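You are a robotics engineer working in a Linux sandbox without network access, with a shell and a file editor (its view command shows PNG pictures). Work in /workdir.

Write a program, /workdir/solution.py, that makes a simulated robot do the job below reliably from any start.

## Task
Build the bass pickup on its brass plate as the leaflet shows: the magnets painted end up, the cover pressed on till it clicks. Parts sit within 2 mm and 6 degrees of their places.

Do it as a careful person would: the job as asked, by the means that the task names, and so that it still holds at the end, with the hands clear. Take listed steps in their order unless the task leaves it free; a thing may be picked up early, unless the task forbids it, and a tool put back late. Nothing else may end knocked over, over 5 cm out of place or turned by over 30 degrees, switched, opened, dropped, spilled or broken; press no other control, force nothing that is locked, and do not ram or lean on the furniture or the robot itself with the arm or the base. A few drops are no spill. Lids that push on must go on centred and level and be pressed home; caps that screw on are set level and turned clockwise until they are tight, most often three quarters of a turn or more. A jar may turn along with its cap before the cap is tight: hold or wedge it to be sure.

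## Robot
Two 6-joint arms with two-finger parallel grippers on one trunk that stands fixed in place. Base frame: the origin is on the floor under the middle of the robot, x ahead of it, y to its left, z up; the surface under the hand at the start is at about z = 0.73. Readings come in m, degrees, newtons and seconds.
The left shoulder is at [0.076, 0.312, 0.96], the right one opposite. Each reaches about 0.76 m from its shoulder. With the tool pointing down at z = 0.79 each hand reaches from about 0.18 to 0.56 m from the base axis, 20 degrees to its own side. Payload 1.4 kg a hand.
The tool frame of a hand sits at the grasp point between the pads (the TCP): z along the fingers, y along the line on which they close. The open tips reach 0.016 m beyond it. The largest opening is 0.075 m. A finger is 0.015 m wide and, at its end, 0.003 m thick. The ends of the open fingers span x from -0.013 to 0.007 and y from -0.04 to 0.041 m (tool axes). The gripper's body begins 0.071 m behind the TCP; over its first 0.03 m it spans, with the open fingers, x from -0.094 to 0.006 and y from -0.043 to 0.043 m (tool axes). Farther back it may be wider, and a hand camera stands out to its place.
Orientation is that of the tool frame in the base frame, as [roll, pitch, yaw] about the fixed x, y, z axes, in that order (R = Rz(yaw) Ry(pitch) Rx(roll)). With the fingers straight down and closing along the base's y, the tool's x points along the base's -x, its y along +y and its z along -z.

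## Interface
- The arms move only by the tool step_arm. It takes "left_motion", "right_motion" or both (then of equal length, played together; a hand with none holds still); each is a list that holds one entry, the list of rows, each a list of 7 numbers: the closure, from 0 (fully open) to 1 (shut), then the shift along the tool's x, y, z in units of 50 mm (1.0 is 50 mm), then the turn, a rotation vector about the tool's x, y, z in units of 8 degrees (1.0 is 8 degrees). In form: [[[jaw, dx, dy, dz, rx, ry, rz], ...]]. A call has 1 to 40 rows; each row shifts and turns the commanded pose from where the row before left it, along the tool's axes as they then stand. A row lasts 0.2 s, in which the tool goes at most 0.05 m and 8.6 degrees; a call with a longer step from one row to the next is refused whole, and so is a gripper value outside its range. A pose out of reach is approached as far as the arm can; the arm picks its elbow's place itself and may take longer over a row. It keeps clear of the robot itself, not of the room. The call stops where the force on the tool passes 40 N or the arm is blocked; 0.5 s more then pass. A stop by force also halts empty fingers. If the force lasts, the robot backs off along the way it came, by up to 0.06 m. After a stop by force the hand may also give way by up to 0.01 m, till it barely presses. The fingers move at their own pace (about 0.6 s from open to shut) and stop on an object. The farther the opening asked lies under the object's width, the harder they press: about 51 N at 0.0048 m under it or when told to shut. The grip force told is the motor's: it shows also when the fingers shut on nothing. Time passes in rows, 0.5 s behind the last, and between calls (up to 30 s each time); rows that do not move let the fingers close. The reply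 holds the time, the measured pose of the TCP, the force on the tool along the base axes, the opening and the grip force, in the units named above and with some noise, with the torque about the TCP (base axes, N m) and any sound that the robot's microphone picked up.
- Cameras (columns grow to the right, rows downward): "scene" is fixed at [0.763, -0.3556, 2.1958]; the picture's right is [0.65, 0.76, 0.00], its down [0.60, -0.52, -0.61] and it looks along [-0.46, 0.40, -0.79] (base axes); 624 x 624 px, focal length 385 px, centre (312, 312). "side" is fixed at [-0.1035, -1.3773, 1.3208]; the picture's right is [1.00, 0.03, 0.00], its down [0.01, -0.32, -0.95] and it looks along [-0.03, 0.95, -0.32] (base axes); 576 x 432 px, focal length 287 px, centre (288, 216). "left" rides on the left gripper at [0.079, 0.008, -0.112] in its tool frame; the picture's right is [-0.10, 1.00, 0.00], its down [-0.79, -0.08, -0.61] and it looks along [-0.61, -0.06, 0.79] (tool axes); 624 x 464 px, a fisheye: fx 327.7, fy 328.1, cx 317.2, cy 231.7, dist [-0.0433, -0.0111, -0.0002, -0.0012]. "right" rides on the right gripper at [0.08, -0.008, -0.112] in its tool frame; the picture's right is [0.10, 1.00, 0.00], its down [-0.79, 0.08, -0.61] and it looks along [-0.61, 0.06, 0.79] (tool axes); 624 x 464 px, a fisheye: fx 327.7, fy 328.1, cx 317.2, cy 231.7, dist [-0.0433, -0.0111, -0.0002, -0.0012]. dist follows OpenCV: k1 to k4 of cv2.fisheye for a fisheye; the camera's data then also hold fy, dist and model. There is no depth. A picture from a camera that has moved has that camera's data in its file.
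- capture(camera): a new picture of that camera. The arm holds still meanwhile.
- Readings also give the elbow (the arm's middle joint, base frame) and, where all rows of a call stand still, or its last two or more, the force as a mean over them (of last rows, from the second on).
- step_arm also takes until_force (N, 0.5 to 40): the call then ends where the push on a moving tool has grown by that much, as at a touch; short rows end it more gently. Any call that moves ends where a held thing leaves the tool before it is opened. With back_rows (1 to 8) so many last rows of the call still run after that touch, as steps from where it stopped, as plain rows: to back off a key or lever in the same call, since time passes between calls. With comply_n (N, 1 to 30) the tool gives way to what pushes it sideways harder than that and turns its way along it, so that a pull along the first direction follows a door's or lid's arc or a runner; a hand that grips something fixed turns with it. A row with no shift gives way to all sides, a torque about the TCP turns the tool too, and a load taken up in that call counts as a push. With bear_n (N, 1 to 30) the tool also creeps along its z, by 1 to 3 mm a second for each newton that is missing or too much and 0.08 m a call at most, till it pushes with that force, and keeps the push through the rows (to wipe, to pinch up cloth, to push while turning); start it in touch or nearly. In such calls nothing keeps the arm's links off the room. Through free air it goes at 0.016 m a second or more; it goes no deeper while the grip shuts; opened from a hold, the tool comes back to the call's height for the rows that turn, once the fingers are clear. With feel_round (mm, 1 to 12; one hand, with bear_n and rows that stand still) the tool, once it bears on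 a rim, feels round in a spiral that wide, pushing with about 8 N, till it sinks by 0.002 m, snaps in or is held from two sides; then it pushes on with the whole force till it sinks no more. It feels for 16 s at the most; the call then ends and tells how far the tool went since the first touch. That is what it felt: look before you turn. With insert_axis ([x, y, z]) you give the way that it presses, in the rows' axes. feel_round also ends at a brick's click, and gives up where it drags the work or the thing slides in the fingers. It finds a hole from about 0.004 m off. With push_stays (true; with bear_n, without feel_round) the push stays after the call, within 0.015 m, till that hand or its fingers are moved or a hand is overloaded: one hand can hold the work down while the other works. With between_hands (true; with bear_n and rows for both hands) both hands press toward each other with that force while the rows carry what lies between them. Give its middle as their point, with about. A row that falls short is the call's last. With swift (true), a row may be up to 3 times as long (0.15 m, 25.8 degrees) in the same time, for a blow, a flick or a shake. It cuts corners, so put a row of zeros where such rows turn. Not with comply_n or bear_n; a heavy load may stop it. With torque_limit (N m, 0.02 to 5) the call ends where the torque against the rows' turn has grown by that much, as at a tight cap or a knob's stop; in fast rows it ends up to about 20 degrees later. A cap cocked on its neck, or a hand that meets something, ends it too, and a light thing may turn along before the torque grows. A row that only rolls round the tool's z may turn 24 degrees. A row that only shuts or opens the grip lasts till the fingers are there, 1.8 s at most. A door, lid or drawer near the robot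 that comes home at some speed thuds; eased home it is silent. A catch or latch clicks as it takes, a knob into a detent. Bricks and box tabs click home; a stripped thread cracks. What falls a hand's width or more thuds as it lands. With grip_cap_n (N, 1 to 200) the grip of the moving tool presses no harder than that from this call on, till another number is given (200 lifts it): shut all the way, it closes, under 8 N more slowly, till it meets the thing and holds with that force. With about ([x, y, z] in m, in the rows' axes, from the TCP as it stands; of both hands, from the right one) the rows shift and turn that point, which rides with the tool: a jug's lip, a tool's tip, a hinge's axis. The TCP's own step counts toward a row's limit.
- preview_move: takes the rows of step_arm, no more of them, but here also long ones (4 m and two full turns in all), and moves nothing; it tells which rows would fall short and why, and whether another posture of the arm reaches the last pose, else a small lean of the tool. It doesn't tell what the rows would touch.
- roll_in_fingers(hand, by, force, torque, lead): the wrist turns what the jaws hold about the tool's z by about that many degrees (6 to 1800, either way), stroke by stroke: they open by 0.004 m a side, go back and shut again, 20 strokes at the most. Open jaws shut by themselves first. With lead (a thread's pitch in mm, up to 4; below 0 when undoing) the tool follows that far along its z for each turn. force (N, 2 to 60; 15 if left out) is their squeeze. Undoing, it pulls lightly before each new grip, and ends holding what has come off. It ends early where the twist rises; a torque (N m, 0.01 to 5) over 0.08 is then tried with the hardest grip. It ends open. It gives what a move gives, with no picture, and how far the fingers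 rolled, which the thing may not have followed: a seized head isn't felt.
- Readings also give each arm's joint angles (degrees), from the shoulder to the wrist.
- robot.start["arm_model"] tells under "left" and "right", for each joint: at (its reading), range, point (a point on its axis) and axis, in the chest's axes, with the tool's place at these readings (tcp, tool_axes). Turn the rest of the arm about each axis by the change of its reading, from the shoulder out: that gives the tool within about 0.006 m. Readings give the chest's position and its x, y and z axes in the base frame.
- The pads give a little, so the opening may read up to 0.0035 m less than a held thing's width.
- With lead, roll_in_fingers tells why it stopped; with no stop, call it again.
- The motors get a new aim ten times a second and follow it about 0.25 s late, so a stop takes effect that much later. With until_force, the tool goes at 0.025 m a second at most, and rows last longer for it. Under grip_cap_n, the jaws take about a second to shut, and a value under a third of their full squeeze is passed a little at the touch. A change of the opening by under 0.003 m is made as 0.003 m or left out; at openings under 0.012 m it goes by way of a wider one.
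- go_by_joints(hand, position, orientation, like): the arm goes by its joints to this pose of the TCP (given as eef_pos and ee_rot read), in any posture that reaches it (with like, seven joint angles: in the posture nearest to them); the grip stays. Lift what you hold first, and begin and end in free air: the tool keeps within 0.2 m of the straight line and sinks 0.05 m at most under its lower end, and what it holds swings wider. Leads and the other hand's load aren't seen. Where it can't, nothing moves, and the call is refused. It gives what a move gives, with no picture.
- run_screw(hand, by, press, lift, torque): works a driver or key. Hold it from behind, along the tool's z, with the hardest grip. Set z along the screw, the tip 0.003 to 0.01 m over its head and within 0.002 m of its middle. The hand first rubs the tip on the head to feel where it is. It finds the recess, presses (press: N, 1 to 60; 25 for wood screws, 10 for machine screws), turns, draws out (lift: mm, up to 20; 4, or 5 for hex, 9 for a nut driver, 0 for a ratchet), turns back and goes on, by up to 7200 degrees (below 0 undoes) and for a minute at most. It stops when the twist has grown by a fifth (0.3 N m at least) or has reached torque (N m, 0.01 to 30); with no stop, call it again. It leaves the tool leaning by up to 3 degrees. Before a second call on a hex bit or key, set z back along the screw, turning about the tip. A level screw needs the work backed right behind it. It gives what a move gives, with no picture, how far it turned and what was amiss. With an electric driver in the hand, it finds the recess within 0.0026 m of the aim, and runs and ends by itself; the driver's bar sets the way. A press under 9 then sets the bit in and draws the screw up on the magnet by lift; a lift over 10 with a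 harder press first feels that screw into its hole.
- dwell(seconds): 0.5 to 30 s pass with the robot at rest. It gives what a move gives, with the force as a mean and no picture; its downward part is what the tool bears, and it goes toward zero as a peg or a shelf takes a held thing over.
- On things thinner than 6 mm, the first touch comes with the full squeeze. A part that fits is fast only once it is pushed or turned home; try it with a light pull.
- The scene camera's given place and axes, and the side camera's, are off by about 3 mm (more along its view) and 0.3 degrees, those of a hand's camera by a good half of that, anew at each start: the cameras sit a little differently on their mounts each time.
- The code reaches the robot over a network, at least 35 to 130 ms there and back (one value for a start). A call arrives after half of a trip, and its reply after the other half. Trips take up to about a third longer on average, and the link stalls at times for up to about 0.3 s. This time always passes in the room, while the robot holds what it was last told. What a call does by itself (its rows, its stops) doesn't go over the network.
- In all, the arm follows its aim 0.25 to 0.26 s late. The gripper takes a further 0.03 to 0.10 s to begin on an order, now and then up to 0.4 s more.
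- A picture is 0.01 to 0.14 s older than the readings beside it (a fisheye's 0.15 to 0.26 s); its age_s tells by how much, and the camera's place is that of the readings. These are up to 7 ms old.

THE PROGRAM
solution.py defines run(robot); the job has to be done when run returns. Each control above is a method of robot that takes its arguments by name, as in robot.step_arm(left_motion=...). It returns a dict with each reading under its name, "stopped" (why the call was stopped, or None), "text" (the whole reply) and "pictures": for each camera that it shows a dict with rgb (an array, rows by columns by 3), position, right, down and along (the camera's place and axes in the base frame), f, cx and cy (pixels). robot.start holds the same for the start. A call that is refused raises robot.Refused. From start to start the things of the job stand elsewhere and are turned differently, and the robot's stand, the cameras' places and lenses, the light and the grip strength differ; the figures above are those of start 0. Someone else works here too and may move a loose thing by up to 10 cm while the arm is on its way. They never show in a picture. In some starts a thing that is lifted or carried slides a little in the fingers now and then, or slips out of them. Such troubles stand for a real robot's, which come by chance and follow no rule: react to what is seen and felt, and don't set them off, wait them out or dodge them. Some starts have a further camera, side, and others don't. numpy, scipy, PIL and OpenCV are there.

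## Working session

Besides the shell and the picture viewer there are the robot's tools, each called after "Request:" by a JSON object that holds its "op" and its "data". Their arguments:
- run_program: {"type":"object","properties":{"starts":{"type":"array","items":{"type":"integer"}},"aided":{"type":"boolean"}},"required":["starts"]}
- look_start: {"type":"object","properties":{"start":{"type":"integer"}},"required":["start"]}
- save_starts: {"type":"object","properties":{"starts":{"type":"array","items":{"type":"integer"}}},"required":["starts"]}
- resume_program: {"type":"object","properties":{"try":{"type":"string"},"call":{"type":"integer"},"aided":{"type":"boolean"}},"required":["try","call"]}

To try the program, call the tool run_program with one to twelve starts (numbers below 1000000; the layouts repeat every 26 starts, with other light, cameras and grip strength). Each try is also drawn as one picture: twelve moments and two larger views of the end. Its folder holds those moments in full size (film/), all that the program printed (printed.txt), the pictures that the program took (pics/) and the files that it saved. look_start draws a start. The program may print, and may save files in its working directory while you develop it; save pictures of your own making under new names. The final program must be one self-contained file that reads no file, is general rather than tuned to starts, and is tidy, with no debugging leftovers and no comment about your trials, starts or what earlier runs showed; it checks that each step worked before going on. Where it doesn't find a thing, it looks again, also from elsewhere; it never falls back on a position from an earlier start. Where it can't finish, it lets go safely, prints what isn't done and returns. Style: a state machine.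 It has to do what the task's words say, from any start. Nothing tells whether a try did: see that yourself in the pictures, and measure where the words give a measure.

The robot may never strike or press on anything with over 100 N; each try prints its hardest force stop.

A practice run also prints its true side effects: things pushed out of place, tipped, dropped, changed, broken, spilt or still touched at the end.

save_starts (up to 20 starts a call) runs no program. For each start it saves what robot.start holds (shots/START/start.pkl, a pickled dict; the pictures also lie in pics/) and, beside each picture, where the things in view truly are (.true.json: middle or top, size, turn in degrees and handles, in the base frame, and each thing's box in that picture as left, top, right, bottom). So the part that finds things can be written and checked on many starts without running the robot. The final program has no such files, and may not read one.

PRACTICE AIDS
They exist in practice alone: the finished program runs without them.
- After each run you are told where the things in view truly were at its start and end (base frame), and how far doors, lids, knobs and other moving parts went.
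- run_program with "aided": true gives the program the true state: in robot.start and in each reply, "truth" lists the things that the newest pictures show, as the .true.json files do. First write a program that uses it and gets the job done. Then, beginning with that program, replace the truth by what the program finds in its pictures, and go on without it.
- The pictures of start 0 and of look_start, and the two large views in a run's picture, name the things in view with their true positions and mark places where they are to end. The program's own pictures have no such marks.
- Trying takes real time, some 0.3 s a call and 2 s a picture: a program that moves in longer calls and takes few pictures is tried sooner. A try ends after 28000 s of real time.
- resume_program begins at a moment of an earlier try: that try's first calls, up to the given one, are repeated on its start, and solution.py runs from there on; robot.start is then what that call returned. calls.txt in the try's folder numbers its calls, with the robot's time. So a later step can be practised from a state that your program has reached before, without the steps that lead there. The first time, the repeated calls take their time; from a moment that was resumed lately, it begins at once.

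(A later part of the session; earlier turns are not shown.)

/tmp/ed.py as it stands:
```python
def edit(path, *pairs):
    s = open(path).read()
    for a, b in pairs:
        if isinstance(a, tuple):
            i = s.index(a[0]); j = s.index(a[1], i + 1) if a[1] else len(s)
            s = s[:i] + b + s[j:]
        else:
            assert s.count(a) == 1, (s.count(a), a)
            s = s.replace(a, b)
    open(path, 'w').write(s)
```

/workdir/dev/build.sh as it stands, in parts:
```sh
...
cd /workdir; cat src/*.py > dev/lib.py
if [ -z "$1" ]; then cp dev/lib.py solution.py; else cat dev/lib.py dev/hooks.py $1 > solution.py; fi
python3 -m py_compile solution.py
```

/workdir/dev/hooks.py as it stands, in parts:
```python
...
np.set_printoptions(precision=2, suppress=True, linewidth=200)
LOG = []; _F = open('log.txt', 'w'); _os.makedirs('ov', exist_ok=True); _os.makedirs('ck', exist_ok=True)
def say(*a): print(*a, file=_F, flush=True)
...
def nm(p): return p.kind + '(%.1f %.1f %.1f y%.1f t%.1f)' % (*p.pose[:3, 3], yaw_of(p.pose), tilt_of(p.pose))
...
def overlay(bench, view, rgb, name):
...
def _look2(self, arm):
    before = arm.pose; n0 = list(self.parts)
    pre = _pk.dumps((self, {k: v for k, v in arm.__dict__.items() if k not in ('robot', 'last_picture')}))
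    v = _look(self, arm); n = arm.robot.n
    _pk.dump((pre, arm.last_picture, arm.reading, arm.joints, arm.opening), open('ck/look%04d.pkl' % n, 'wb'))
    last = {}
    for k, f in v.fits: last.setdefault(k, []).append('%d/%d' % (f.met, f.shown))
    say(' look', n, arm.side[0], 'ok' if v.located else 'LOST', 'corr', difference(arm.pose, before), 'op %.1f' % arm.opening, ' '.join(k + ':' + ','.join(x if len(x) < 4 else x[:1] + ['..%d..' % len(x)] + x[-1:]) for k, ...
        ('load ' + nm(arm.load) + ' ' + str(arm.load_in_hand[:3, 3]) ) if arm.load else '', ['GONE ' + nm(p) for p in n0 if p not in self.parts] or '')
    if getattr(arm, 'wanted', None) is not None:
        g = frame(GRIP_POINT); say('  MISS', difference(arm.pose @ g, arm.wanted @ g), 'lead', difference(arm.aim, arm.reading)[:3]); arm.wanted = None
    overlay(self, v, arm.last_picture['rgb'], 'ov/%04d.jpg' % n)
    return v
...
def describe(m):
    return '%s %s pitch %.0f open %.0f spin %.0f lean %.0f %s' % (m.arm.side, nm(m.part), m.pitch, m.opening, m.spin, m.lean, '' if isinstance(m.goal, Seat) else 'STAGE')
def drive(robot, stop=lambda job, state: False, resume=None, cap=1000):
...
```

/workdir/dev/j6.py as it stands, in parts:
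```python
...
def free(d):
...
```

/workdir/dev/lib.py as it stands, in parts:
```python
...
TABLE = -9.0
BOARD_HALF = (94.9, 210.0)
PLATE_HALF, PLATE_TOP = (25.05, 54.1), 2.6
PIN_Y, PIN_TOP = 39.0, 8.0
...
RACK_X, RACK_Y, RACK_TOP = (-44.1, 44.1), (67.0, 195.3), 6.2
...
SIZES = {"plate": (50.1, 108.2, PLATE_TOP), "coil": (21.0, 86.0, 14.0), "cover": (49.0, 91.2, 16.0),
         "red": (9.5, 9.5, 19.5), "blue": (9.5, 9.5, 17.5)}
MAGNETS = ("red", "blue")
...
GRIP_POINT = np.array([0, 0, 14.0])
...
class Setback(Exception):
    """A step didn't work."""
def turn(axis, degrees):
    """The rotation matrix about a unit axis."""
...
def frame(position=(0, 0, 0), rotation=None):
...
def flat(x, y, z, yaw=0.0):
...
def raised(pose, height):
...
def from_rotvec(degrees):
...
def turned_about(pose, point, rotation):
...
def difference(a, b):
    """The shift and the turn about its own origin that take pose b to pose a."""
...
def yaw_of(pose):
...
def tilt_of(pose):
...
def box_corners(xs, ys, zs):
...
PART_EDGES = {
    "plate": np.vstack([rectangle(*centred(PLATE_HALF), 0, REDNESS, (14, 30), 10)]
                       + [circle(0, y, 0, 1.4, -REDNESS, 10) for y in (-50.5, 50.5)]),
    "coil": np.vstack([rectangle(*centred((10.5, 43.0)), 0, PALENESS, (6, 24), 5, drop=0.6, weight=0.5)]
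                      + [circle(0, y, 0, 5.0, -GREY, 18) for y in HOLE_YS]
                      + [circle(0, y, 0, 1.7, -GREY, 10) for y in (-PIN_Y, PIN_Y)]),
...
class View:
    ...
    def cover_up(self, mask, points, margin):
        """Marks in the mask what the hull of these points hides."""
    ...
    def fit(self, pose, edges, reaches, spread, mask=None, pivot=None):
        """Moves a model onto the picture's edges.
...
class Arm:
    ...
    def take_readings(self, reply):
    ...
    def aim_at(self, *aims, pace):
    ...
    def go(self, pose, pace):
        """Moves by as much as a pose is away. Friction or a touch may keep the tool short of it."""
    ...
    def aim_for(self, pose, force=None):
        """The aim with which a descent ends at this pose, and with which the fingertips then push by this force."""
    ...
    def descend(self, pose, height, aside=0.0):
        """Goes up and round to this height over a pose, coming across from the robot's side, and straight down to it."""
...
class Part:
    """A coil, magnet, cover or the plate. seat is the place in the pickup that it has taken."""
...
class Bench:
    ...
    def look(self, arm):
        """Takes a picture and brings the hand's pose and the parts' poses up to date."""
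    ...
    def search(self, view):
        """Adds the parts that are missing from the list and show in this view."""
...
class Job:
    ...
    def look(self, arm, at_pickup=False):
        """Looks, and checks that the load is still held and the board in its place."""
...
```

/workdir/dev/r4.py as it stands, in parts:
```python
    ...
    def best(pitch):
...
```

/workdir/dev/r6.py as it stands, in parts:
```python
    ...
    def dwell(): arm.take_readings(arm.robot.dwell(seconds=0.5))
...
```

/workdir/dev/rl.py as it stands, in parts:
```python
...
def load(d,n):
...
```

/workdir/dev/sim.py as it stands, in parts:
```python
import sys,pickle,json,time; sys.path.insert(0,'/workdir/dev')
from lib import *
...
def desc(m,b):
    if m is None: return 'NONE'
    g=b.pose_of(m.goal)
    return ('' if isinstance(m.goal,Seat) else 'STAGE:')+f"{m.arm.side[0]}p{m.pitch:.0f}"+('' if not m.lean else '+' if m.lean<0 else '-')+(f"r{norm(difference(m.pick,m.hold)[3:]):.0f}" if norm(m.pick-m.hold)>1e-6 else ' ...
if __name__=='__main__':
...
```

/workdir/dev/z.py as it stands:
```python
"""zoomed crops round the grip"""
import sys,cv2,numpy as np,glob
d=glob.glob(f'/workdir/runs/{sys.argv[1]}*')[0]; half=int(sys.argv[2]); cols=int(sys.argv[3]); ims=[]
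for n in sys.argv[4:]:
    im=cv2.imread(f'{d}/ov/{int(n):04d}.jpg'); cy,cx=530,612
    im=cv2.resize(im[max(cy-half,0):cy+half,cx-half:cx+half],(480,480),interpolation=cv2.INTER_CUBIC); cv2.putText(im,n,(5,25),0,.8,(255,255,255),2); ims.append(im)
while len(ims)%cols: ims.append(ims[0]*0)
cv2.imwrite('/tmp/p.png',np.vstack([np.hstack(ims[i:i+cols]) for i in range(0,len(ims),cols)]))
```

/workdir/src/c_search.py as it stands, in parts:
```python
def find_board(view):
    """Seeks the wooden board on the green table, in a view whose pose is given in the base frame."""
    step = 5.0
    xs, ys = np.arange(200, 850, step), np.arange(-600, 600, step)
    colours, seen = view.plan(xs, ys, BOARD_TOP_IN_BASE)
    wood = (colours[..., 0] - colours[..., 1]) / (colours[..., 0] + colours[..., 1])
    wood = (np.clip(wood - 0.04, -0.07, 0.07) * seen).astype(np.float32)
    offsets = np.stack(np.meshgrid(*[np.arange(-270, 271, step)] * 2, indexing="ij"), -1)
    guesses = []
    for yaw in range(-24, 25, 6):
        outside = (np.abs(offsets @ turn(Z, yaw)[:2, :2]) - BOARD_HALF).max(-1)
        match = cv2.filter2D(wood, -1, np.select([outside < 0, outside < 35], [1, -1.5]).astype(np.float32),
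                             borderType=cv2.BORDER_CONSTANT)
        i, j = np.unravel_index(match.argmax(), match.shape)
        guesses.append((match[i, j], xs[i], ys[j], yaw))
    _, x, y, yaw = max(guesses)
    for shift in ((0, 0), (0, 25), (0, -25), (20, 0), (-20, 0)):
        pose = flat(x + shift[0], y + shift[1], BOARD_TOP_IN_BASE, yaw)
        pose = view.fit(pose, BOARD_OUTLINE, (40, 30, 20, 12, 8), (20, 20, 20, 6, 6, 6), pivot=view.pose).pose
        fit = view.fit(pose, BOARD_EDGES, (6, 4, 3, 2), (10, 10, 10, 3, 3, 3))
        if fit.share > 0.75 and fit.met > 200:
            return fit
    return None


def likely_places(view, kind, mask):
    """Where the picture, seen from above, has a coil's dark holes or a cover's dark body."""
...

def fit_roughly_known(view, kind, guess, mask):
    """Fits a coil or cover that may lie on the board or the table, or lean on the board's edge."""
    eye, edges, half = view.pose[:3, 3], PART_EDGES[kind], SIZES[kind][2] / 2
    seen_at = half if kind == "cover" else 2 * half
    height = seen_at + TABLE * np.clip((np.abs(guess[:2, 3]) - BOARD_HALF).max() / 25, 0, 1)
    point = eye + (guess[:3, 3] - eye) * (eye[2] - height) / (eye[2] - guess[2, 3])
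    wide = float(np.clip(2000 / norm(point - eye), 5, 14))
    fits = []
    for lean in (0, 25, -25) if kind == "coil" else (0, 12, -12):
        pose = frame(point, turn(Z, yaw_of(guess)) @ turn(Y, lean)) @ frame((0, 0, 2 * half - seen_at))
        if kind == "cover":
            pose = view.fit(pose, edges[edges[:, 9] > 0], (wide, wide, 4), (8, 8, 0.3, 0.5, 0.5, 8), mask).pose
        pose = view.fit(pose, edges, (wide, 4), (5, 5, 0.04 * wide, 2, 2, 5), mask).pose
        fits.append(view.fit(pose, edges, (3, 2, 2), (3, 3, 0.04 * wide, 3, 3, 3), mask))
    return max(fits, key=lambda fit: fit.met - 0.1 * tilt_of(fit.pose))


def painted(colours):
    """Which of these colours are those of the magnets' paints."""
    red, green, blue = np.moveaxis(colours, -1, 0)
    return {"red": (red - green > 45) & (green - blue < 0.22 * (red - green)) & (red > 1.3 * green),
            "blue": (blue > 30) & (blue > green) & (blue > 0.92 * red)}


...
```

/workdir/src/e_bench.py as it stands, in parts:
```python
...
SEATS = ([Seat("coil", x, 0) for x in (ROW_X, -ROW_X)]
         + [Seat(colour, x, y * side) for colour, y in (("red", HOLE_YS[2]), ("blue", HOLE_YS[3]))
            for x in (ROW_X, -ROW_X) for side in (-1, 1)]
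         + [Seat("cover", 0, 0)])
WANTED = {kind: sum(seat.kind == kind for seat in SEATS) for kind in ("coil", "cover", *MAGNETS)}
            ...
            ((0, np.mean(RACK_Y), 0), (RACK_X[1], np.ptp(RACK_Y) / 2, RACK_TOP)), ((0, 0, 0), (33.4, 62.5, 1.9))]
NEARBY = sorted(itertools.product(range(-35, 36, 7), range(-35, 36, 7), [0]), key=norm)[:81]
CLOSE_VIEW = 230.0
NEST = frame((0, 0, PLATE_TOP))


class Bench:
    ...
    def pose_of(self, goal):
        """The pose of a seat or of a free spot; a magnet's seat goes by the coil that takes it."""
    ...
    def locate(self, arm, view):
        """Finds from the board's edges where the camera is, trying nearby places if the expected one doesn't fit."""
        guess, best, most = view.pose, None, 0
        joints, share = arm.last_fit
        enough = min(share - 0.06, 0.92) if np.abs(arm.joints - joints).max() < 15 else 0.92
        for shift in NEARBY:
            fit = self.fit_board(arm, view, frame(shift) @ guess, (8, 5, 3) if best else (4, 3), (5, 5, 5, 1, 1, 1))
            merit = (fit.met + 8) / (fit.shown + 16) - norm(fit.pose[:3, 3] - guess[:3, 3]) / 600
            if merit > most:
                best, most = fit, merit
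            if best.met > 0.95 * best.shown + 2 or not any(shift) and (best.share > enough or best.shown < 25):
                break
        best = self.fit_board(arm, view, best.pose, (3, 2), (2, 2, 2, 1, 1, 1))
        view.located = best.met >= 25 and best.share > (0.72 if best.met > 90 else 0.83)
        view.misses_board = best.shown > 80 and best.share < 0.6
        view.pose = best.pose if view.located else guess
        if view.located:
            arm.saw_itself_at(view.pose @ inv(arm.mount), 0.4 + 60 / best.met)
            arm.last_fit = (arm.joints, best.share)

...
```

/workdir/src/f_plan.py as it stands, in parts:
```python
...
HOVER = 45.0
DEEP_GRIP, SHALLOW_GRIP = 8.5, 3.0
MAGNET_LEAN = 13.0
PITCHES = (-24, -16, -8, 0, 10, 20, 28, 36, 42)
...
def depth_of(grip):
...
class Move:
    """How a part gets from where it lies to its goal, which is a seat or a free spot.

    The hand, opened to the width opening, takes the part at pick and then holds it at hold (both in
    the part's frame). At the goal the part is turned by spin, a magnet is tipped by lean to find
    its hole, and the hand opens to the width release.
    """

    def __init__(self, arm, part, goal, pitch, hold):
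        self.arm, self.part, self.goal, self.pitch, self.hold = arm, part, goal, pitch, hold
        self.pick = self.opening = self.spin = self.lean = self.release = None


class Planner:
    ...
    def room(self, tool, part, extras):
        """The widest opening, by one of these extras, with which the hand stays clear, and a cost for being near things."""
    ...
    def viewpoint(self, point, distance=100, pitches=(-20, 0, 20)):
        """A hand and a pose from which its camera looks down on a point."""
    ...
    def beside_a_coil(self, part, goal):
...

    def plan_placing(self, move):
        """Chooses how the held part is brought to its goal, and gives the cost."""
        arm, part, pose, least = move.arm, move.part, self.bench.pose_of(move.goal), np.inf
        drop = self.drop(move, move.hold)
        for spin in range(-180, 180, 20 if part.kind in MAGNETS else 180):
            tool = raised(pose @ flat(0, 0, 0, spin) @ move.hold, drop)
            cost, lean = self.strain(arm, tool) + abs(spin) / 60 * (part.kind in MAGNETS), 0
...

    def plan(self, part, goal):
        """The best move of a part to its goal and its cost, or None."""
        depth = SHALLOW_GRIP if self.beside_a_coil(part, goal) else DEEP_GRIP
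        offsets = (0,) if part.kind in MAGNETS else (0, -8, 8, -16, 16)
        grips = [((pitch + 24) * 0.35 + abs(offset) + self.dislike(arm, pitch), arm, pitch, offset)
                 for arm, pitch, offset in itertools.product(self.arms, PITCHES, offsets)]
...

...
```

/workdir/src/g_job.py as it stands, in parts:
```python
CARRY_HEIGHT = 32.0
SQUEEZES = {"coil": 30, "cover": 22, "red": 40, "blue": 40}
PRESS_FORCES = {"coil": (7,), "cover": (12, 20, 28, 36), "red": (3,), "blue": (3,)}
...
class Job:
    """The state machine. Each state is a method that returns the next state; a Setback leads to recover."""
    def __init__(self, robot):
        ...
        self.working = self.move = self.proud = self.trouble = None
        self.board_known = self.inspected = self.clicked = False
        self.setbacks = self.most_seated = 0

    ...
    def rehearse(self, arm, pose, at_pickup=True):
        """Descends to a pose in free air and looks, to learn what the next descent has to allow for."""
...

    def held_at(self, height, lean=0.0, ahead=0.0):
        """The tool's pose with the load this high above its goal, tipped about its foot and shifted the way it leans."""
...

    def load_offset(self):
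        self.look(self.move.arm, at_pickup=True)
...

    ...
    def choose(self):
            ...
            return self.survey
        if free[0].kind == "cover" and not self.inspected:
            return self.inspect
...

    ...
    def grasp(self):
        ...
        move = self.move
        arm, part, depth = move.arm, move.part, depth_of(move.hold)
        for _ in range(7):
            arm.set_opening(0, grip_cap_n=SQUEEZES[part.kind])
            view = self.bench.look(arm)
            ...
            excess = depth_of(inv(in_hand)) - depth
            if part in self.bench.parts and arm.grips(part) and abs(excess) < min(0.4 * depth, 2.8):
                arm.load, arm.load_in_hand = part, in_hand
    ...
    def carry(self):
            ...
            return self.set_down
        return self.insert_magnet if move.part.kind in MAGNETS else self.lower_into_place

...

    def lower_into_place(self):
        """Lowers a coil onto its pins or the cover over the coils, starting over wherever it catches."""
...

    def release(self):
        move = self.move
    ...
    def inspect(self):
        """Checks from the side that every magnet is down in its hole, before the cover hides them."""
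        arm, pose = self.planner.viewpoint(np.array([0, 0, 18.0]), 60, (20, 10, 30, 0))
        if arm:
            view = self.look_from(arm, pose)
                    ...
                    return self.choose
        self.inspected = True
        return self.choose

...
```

```bash
cd /workdir && cat > /tmp/p4.py <<'EOF'
import sys; sys.path.insert(0, '/workdir/dev')
from ed import edit
edit('src/c_search.py',
('"red": (red - green > 45) & (green - blue < 0.22 * (red - green)) & (red > 1.3 * green)', '"red": (red > 60) & (red > 1.85 * green) & (blue > 0.45 * green)'))
edit('src/e_bench.py',
('NEARBY = sorted(itertools.product(range(-35, 36, 7), range(-35, 36, 7), [0]), key=norm)[:81]', 'NEARBY = sorted(itertools.product(range(-70, 71, 7), range(-70, 71, 7), [0]), key=norm)[:317]'),
('''            if best.met > 0.95 * best.shown + 2 or not any(shift) and (best.share > enough or best.shown < 25):
                break
''', '''            as_expected = not any(shift) and (best.share > enough or best.shown < 25)
            if as_expected or best.met > 0.95 * best.shown + 2 or norm(shift) > 35 and best.share > 0.8:
                break
'''))
edit('src/f_plan.py',
('''    the part's frame). At the goal the part is turned by spin, a magnet is tipped by lean to find
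    its hole, and the hand opens to the width release.
''', '''    the part's frame). At the goal the part is turned by spin. To find its seat, a magnet or the cover
    is tipped by the rotation vector lean and drawn along way. Then the hand opens to the width release.
'''),
('self.pick = self.opening = self.spin = self.lean = self.release = None', 'self.pick = self.opening = self.spin = self.lean = self.way = self.release = None'),
(('    def plan_placing', '    def plan(self'), '''    def plan_entry(self, move, tool):
        """The cost, lean and way of the best entry for a part that is home when the tool is at this pose."""
        if move.part.kind == "coil" or not isinstance(move.goal, Seat):
            return 0.0, None, None
        if move.part.kind in MAGNETS:
            entries = [(sign * MAGNET_LEAN * tool[:3, 1], sign * np.cross(tool[:3, 1], Z)) for sign in (-1, 1)]
        else:
            entries = [(np.array([y, -x, 0]) * COVER_LEAN, np.array([x, y, 0]) / 2) for x in (1, -1) for y in (1, -1)]
        foot, options = self.bench.pose_of(move.goal)[:3, 3] - move.part.size[2] * Z, []
        for rank, (lean, way) in enumerate(entries):
            entering = raised(turned_about(tool, foot, from_rotvec(lean)), SIZES["coil"][2])
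            options.append(((self.strain(move.arm, entering, (0, 25)) + rank) / 2, lean, way))
        return min(options, key=lambda option: option[0])

    def plan_placing(self, move):
        """Chooses how the held part is brought to its goal, and gives the cost."""
        arm, part, pose, least = move.arm, move.part, self.bench.pose_of(move.goal), np.inf
        drop, clearance = self.drop(move, move.hold), 1.3 * self.beside_a_coil(part, move.goal)
        for spin in range(-180, 180, 20 if part.kind in MAGNETS else 180):
            tool = pose @ flat(0, 0, 0, spin) @ move.hold
            cost = self.strain(arm, raised(tool, drop)) + abs(spin) / 60 * (part.kind in MAGNETS)
            if cost < least:
                strain, lean, way = self.plan_entry(move, tool)
                release, crowding = self.room(raised(tool, drop + clearance), part, (6, 4))
                if cost + strain + crowding < least:
                    least = cost + strain + crowding
                    move.spin, move.lean, move.way, move.release = spin, lean, way, release
        return least

'''),
('MAGNET_LEAN = 13.0', 'MAGNET_LEAN, COVER_LEAN = 13.0, (2.3, 4.4, 0)'))
edit('src/g_job.py',
(('    def held_at', '    def load_offset'), '''    def held_at(self, height, lean=(0, 0, 0), shift=(0, 0, 0)):
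        """The tool's pose with the load this high above its goal, tipped about the middle of its foot, and shifted."""
        move = self.move
        goal = raised(self.bench.pose_of(move.goal), height) @ flat(0, 0, 0, move.spin)
        foot = goal[:3, 3] - move.part.size[2] * Z
        return frame(shift) @ turned_about(goal @ inv(move.arm.load_in_hand), foot, from_rotvec(lean))

'''),
('return self.insert_magnet if move.part.kind in MAGNETS else self.lower_into_place', 'return self.set_on_pins if move.part.kind == "coil" else self.slip_in'),
(('    def lower_into_place', '    def release'), '''    def set_on_pins(self):
        """Lowers a coil onto its pins, starting over wherever it catches."""
        move = self.move
        arm, entry = move.arm, PIN_TOP - PLATE_TOP
        aside = -4 * np.sign(move.goal.on_plate[0, 3]) * self.planner.beside_a_coil(move.part, move.goal)
        for _ in range(8):
            self.rehearse(arm, self.held_at(entry + 3, shift=-aside * X))
            arm.descend(self.held_at(entry - 4.5), 7.5, aside)
            beside, above = self.load_offset()
            if beside < 2.5 and above < 4.6:
                return self.release
        raise Setback("a coil doesn't go onto its pins")

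    def slip_in(self):
        """Dips the low edge of a tipped magnet or the cover below the coils' top, draws it to its stop, rights it and lowers it."""
        move = self.move
        arm, part, lean, way, entry = move.arm, move.part, move.lean, move.way, SIZES["coil"][2]
        backs, dip, enough = ((2.5, 4, 1.5, 3, 2.5), 1.5, 10.5) if part.kind in MAGNETS else ((5, 6, 4, 6, 5), 0, 4.0)
        for back in backs:
            self.rehearse(arm, self.held_at(entry + 5.5 - dip, lean, -back * way))
            arm.descend(self.held_at(entry - dip, lean, -back * way), 10)
            home = arm.aim_for(self.held_at(self.planner.drop(move, inv(arm.load_in_hand))), -0.6 * Z)
            arm.aim_at(arm.aim_for(self.held_at(entry - dip, lean, -back * way), -1.2 * Z),
                       arm.aim_for(self.held_at(entry - dip, lean), 2 * way - 1.2 * Z),
                       arm.aim_for(self.held_at(entry - 2), 2 * way - 1.5 * Z), home, pace=2.5)
            beside, above = self.load_offset()
            if beside < 4.5 and enough < above < entry - 0.7:
                arm.aim_at(raised(home, -3), pace=2)
                beside, above = self.load_offset()
            if beside < 4.5 and above < enough:
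                return self.release
            arm.go(raised(arm.pose, 16), pace=4)
        raise Setback(f"the {part.kind} part doesn't go into its seat")

'''),
('self.board_known = self.inspected = self.clicked = False\n        self.setbacks = self.most_seated = 0', 'self.board_known = self.clicked = False\n        self.setbacks = self.most_seated = 0\n        self.inspections_left = 3'),
('if free[0].kind == "cover" and not self.inspected:', 'if free[0].kind == "cover" and self.inspections_left:'),
('''        arm, pose = self.planner.viewpoint(np.array([0, 0, 18.0]), 60, (20, 10, 30, 0))
''', '''        self.inspections_left -= 1
        arm, pose = self.planner.viewpoint(np.array([0, 0, 18.0]), 60, (20, 10, 30, 0))
'''),
('        self.inspected = True\n', '        self.inspections_left = 0\n'))
edit('dev/hooks.py', ("lean %.0f %s' % (m.arm.side, nm(m.part), m.pitch, m.opening, m.spin, m.lean,", "way %s %s' % (m.arm.side, nm(m.part), m.pitch, m.opening, m.spin, m.way,"))
edit('dev/sim.py', ("+('' if not m.lean else '+' if m.lean<0 else '-')", ""))
EOF
python3 /tmp/p4.py; cat > dev/r7.py <<'EOF'
RNG = np.random.default_rng(3)
def set_on_pins(self):
    move = self.move; arm, entry = move.arm, PIN_TOP - PLATE_TOP
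    aside = -4 * np.sign(move.goal.on_plate[0, 3]) * self.planner.beside_a_coil(move.part, move.goal)
    k = 0
    for i in range(14):
        self.rehearse(arm, self.held_at(entry + 3, shift=-aside * X))
        off = np.r_[RNG.uniform(-1, 1, 2), 0] * (i < 7)
        arm.descend(self.held_at(entry - 2.0, shift=off), 7.5 - 2.5, aside)
        beside, above = self.load_offset(); p0 = move.part.pose - self.bench.pose_of(move.goal); r0 = arm.reading; name = 'peck'; tr = []
        if above > 4.6 and beside < 4:
            name = ('circle', 'cross')[k % 2]; k += 1
            rest = self.held_at(entry - 1)
            for f in (0.5, 0.9, 1.4):
                angles = np.arange(0, 361, 45) if name == 'circle' else np.array([0, 180, 0, 90, 270, 90]) + 90 * f
                aims = [arm.aim_for(rest, turn(Z, a) @ (f, 0, -0.4)) for a in angles]
                arm.aim_at(*aims, arm.aim_for(rest, -0.4 * Z), pace=5); arm.take_readings(arm.robot.dwell(seconds=0.5))
                d = difference(arm.reading @ frame(GRIP_POINT), r0 @ frame(GRIP_POINT))[:3]; tr.append(d.round(1).tolist())
                if d[2] < -1.2: break
            beside, above = self.load_offset()
        say('TRIAL', move.arm.side[0], move.pitch, 'second' if aside else 'first', name, 'off', off[:2], 'peck', p0[:3, 3], tr, 'end', (move.part.pose - self.bench.pose_of(move.goal))[:3, 3], 'IN' if above < 4.6 else 'no')
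        if i >= 6 and beside < 2.5 and above < 4.6: return self.release
    raise Setback('coil')
Job.set_on_pins = set_on_pins
_slip = Job.slip_in; COUNT = [0]
def slip_in(self):
    while True:
        _slip(self); COUNT[0] += 1; say('COVER in', COUNT[0])
        if COUNT[0] >= 5: return None
        self.move.arm.go(raised(self.move.arm.pose, 24), pace=4)
Job.slip_in = slip_in
def run(robot):
    SEATS[2:10] = []
    WANTED['red'] = WANTED['blue'] = 4
    Job.inspect = lambda self: (setattr(self, 'inspections_left', 0), self.choose)[1]
    drive(robot, cap=600)
EOF
dev/build.sh dev/r7.py; python3 dev/sim.py 0 11 6 14
```

```text
0 (550, -50) rp42s26/10 rp-24s30/11 rp36s18/25 rp42s19/28 rp42s19/33 lp36s29/18 rp36s22/26 lp36s36/17 rp42s14/34 lp36s27/21 rp36s38/11 press:r p28 y30 insp:r p20 y30 37s
11 (550, 0) lp-24s38/3 rp42s19/13 lp36s35/18 lp36s37/21 lp36s25/22 lp-24s16/3 rp42s21/27 lp36s38/23 lp36s28/20 lp-24s12/6 rp-24s24/5 press:r p28 y30 insp:r p30 y30 36s
6 (550, 50) lp42s15/10 rp42s16/6 lp-24s15/3 lp28s34/18 lp-24s10/10 lp-24s14/8 lp36s36/22 lp-24s23/3 lp-24s14/5 lp-24s15/10 lp42s24/13 press:l p28 y-30 insp:l p20 y-30 27s
14 (550, 50) lp-24s6/9 rp42s7/8 lp-24s15/3 lp28s34/18 lp-24s10/10 lp-24s14/8 lp36s36/22 lp-24s23/3 lp-24s14/5 lp-24s15/9 rp42s40/5 press:l p28 y-30 insp:l p20 y-30 26s
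```

```bash
cd /workdir && cat > dev/t15.py <<'EOF'
import sys; sys.path.insert(0,'/workdir/dev')
from rl import *
kind=sys.argv[1]; run=sys.argv[2]
for n in sys.argv[3:]:
    b,a,pic,d=load(run,n); v=b.look(a)
    mask=b.mask(v); v.cover_up(mask, box_corners(RACK_X, RACK_Y, (0, RACK_TOP)), 1); t=time.time()
    for g in likely_places(v,kind,mask):
        f=fit_roughly_known(v,kind,g,mask); print(n,g[:2,3],'%.0f'%yaw_of(g),'->',nm(Part(kind,f.pose)),f.met,f.shown,'d%.0f'%norm(f.pose[:3,3]-v.pose[:3,3]))
    n0=len(b.parts); b.search(v); print('  found',[nm(p) for p in b.parts[n0:]],'%.1fs'%(time.time()-t)); overlay(b,v,pic['rgb'],f'{d}/ov/{int(n):04d}.jpg')
EOF
python3 dev/t15.py coil 018_start9 75 79 83 87; python3 dev/t15.py coil 018_start4 73 77 81; python3 dev/z.py 018_start4 260 2 73 77
```

```text
75 [-22.  -4.] -0 -> coil(-20.6 -3.5 14.9 y-0.2 t22.1) 106 152 d217
75 [2. 4.] -54 -> coil(2.1 2.6 14.0 y-55.6 t1.1) 22 104 d217
75 [30.  0.] -0 -> coil(27.6 -0.6 14.9 y0.1 t25.4) 23 112 d217
75 [-78. -14.] -0 -> coil(-77.9 -14.6 14.0 y-0.2 t0.2) 61 138 d232
  found [] 1.4s
79 [-20.  -4.] -0 -> coil(-20.3 -4.1 14.3 y0.1 t21.9) 108 152 d217
79 [228.  38.] -30 -> coil(228.2 38.9 7.1 y-32.2 t26.3) 39 152 d330
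79 [236.   8.] 18 -> coil(244.4 6.6 4.0 y19.5 t24.2) 27 152 d342
79 [-78. -32.] -0 -> coil(-78.8 -32.3 14.0 y-0.1 t1.0) 50 114 d230
  found [] 1.4s
83 [-16.  -4.] -0 -> coil(-18.1 -3.6 14.0 y-0.2 t24.8) 71 146 d230
83 [236.  34.] -12 -> coil(242.8 36.6 5.0 y-15.5 t1.0) 20 152 d409
83 [-98. 100.] -0 -> coil(-99.0 98.6 13.4 y0.2 t25.3) 19 95 d240
83 [-82. -14.] -0 -> coil(-84.1 -14.7 13.9 y-0.5 t0.8) 64 152 d217
  found [] 1.4s
87 [-24.  -4.] -0 -> coil(-22.4 -3.8 14.4 y0.5 t23.0) 113 152 d238
87 [ 4. 20.] 78 -> coil(4.1 20.1 14.0 y78.6 t0.7) 20 111 d229
87 [ -2. -50.] 54 -> coil(-1.3 -50.4 14.0 y53.0 t1.1) 28 101 d236
87 [232.  64.] -24 -> coil(236.7 66.3 5.0 y-24.7 t0.8) 25 152 d288
  found [] 1.3s
73 [ 26. -12.] -6 -> coil(26.2 -11.4 14.0 y-3.7 t0.2) 15 103 d220
73 [234.  74.] -12 -> coil(241.5 75.7 5.7 y-16.5 t24.9) 41 152 d352
73 [28. 18.] -0 -> coil(26.0 16.7 14.0 y-1.1 t0.2) 11 98 d219
73 [-48.  40.] -12 -> coil(-46.8 38.0 14.4 y-11.5 t25.7) 36 122 d217
  found [] 1.3s
77 [ 26. -12.] -6 -> coil(27.1 -11.0 14.0 y-3.6 t0.8) 17 111 d221
77 [236.  92.] -12 -> coil(245.0 95.0 5.1 y-16.6 t3.4) 65 152 d353
77 [ 172. -140.] -0 -> coil(176.1 -145.0 5.0 y0.2 t0.6) 34 94 d326
77 [ 226. -168.] 12 -> coil(228.4 -172.0 5.0 y6.1 t2.3) 21 90 d370
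  found [] 1.3s
81 [-30.   0.] -0 -> coil(-32.8 1.1 14.0 y1.0 t0.7) 25 152 d225
81 [-98. -40.] -0 -> coil(-97.9 -38.8 12.9 y2.1 t25.2) 32 152 d222
81 [ 232. -172.] 12 -> coil(236.7 -174.7 5.0 y8.1 t2.6) 26 107 d438
81 [230. -70.] -24 -> coil(231.7 -68.9 7.8 y-27.3 t22.6) 44 152 d401
  found [] 1.3s
```

View /tmp/p.png

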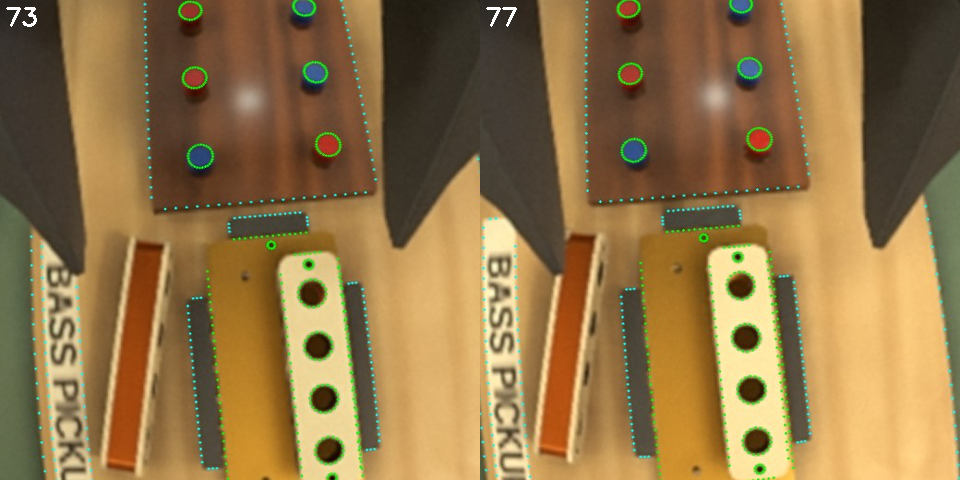

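```bash
cd /workdir && cat > /tmp/p5.py <<'EOF'
import sys; sys.path.insert(0, '/workdir/dev')
from ed import edit
edit('src/c_search.py',
(('def fit_roughly_known', 'def painted'), '''def fit_roughly_known(view, kind, guess, mask):
    """Fits a coil or cover that may lie on the board or the table, or lean on an edge or on another thing."""
    eye, edges, half = view.pose[:3, 3], PART_EDGES[kind], SIZES[kind][2] / 2
    seen_at = half if kind == "cover" else 2 * half
    height = seen_at + TABLE * np.clip((np.abs(guess[:2, 3]) - BOARD_HALF).max() / 25, 0, 1)
    distance, fits = norm(guess[:3, 3] - eye), []
    wide, rise = float(np.clip(2000 / distance, 5, 14)), 2.0 if distance < CLOSE_VIEW + 30 else 0.25
    for lift, lean in itertools.product((0, 8) if rise > 1 else (0,), (0, 25, -25) if kind == "coil" else (0, 12, -12)):
        point = eye + (guess[:3, 3] - eye) * (eye[2] - height - lift) / (eye[2] - guess[2, 3])
        pose = frame(point, turn(Z, yaw_of(guess)) @ turn(Y, lean)) @ frame((0, 0, 2 * half - seen_at))
        if kind == "cover":
            pose = view.fit(pose, edges[edges[:, 9] > 0], (wide, wide, 4), (8, 8, 0.3, 0.5, 0.5, 8), mask).pose
        pose = view.fit(pose, edges, (wide, 4), (5, 5, 0.04 * wide, 2, 2, 5), mask).pose
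        fits.append(view.fit(pose, edges, (3, 2, 2), (3, 3, rise, 3, 3, 3), mask))
    return max(fits, key=lambda fit: fit.met - 0.1 * tilt_of(fit.pose) - 0.3 * fit.pose[2, 3])


'''),
('def find_board(view):', 'CLOSE_VIEW = 230.0\n\n\ndef find_board(view):'))
edit('src/e_bench.py', ('CLOSE_VIEW = 230.0\n', ''))
edit('src/f_plan.py', ('8.5, 3.0', '8.5, 3.7'),
('''        depth = SHALLOW_GRIP if self.beside_a_coil(part, goal) else DEEP_GRIP
''', '''        depth, best_pitch = (SHALLOW_GRIP, 0) if self.beside_a_coil(part, goal) else (DEEP_GRIP, -24)
'''),
('((pitch + 24) * 0.35 +', '(abs(pitch - best_pitch) * 0.35 +'))
edit('src/g_job.py', ('"coil": 30,', '"coil": 20,'),
('abs(excess) < min(0.4 * depth, 2.8)', 'abs(excess) < leeway'),
('''        arm, part, depth = move.arm, move.part, depth_of(move.hold)
        for _ in range(7):''', '''        arm, part, depth = move.arm, move.part, depth_of(move.hold)
        leeway = 0.85 if self.planner.beside_a_coil(part, move.goal) else 2.8
        for _ in range(9):'''))
edit('dev/hooks.py', ("    overlay(self, v, arm.last_picture", """    for t in (arm.robot.truth or []) if hasattr(arm.robot, 'truth') else []:
        if 'cover' in t['name'] or 'board' in t['name'] and 'kit' in t['name']:
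            c = np.array(t['centre']) * 1000; o = SEEN.get(t['name'])
            if o is not None and norm(c - o) > 1.9 and not (arm.load and arm.load.kind == 'cover'): say('  TRUTH moved', t['name'], o, c)
            if o is None or norm(c - o) > 1.9: SEEN[t['name']] = c
    overlay(self, v, arm.last_picture"""), ('LOG = []; ', 'SEEN = {}; '))
EOF
python3 /tmp/p5.py; dev/build.sh dev/r7.py; python3 dev/t15.py coil 018_start9 75 79 83 87 | grep -v " [0-9][0-9] [0-9]* d"; sed -i 's/if i >= 6 and beside < 2.5 and above < 4.6/if i >= 6 and beside < 2.5 and above < 4.9/; s/if above > 4.6 and beside < 4/if above > 4.9 and beside < 4/; s/if above < 4.6 else/if above < 4.9 else/' dev/r7.py; dev/build.sh dev/r7.py
```

```text
75 [-22.  -4.] -0 -> coil(-20.0 -3.6 20.5 y0.1 t24.2) 151 152 d212
  found ['coil(-20.0 -3.6 20.5 y0.1 t24.2)'] 1.7s
79 [-20.  -4.] -0 -> coil(-20.1 -3.7 19.3 y-0.0 t23.2) 152 152 d212
  found ['coil(-20.1 -3.7 19.3 y-0.0 t23.2)'] 1.7s
83 [-16.  -4.] -0 -> coil(-20.3 -3.7 20.4 y-0.0 t24.9) 136 146 d223
  found ['coil(-20.3 -3.7 20.4 y-0.0 t24.9)'] 1.8s
87 [-24.  -4.] -0 -> coil(-20.3 -3.6 19.2 y-0.1 t24.2) 143 152 d232
  found ['coil(-20.3 -3.6 19.2 y-0.1 t24.2)'] 1.8s
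```

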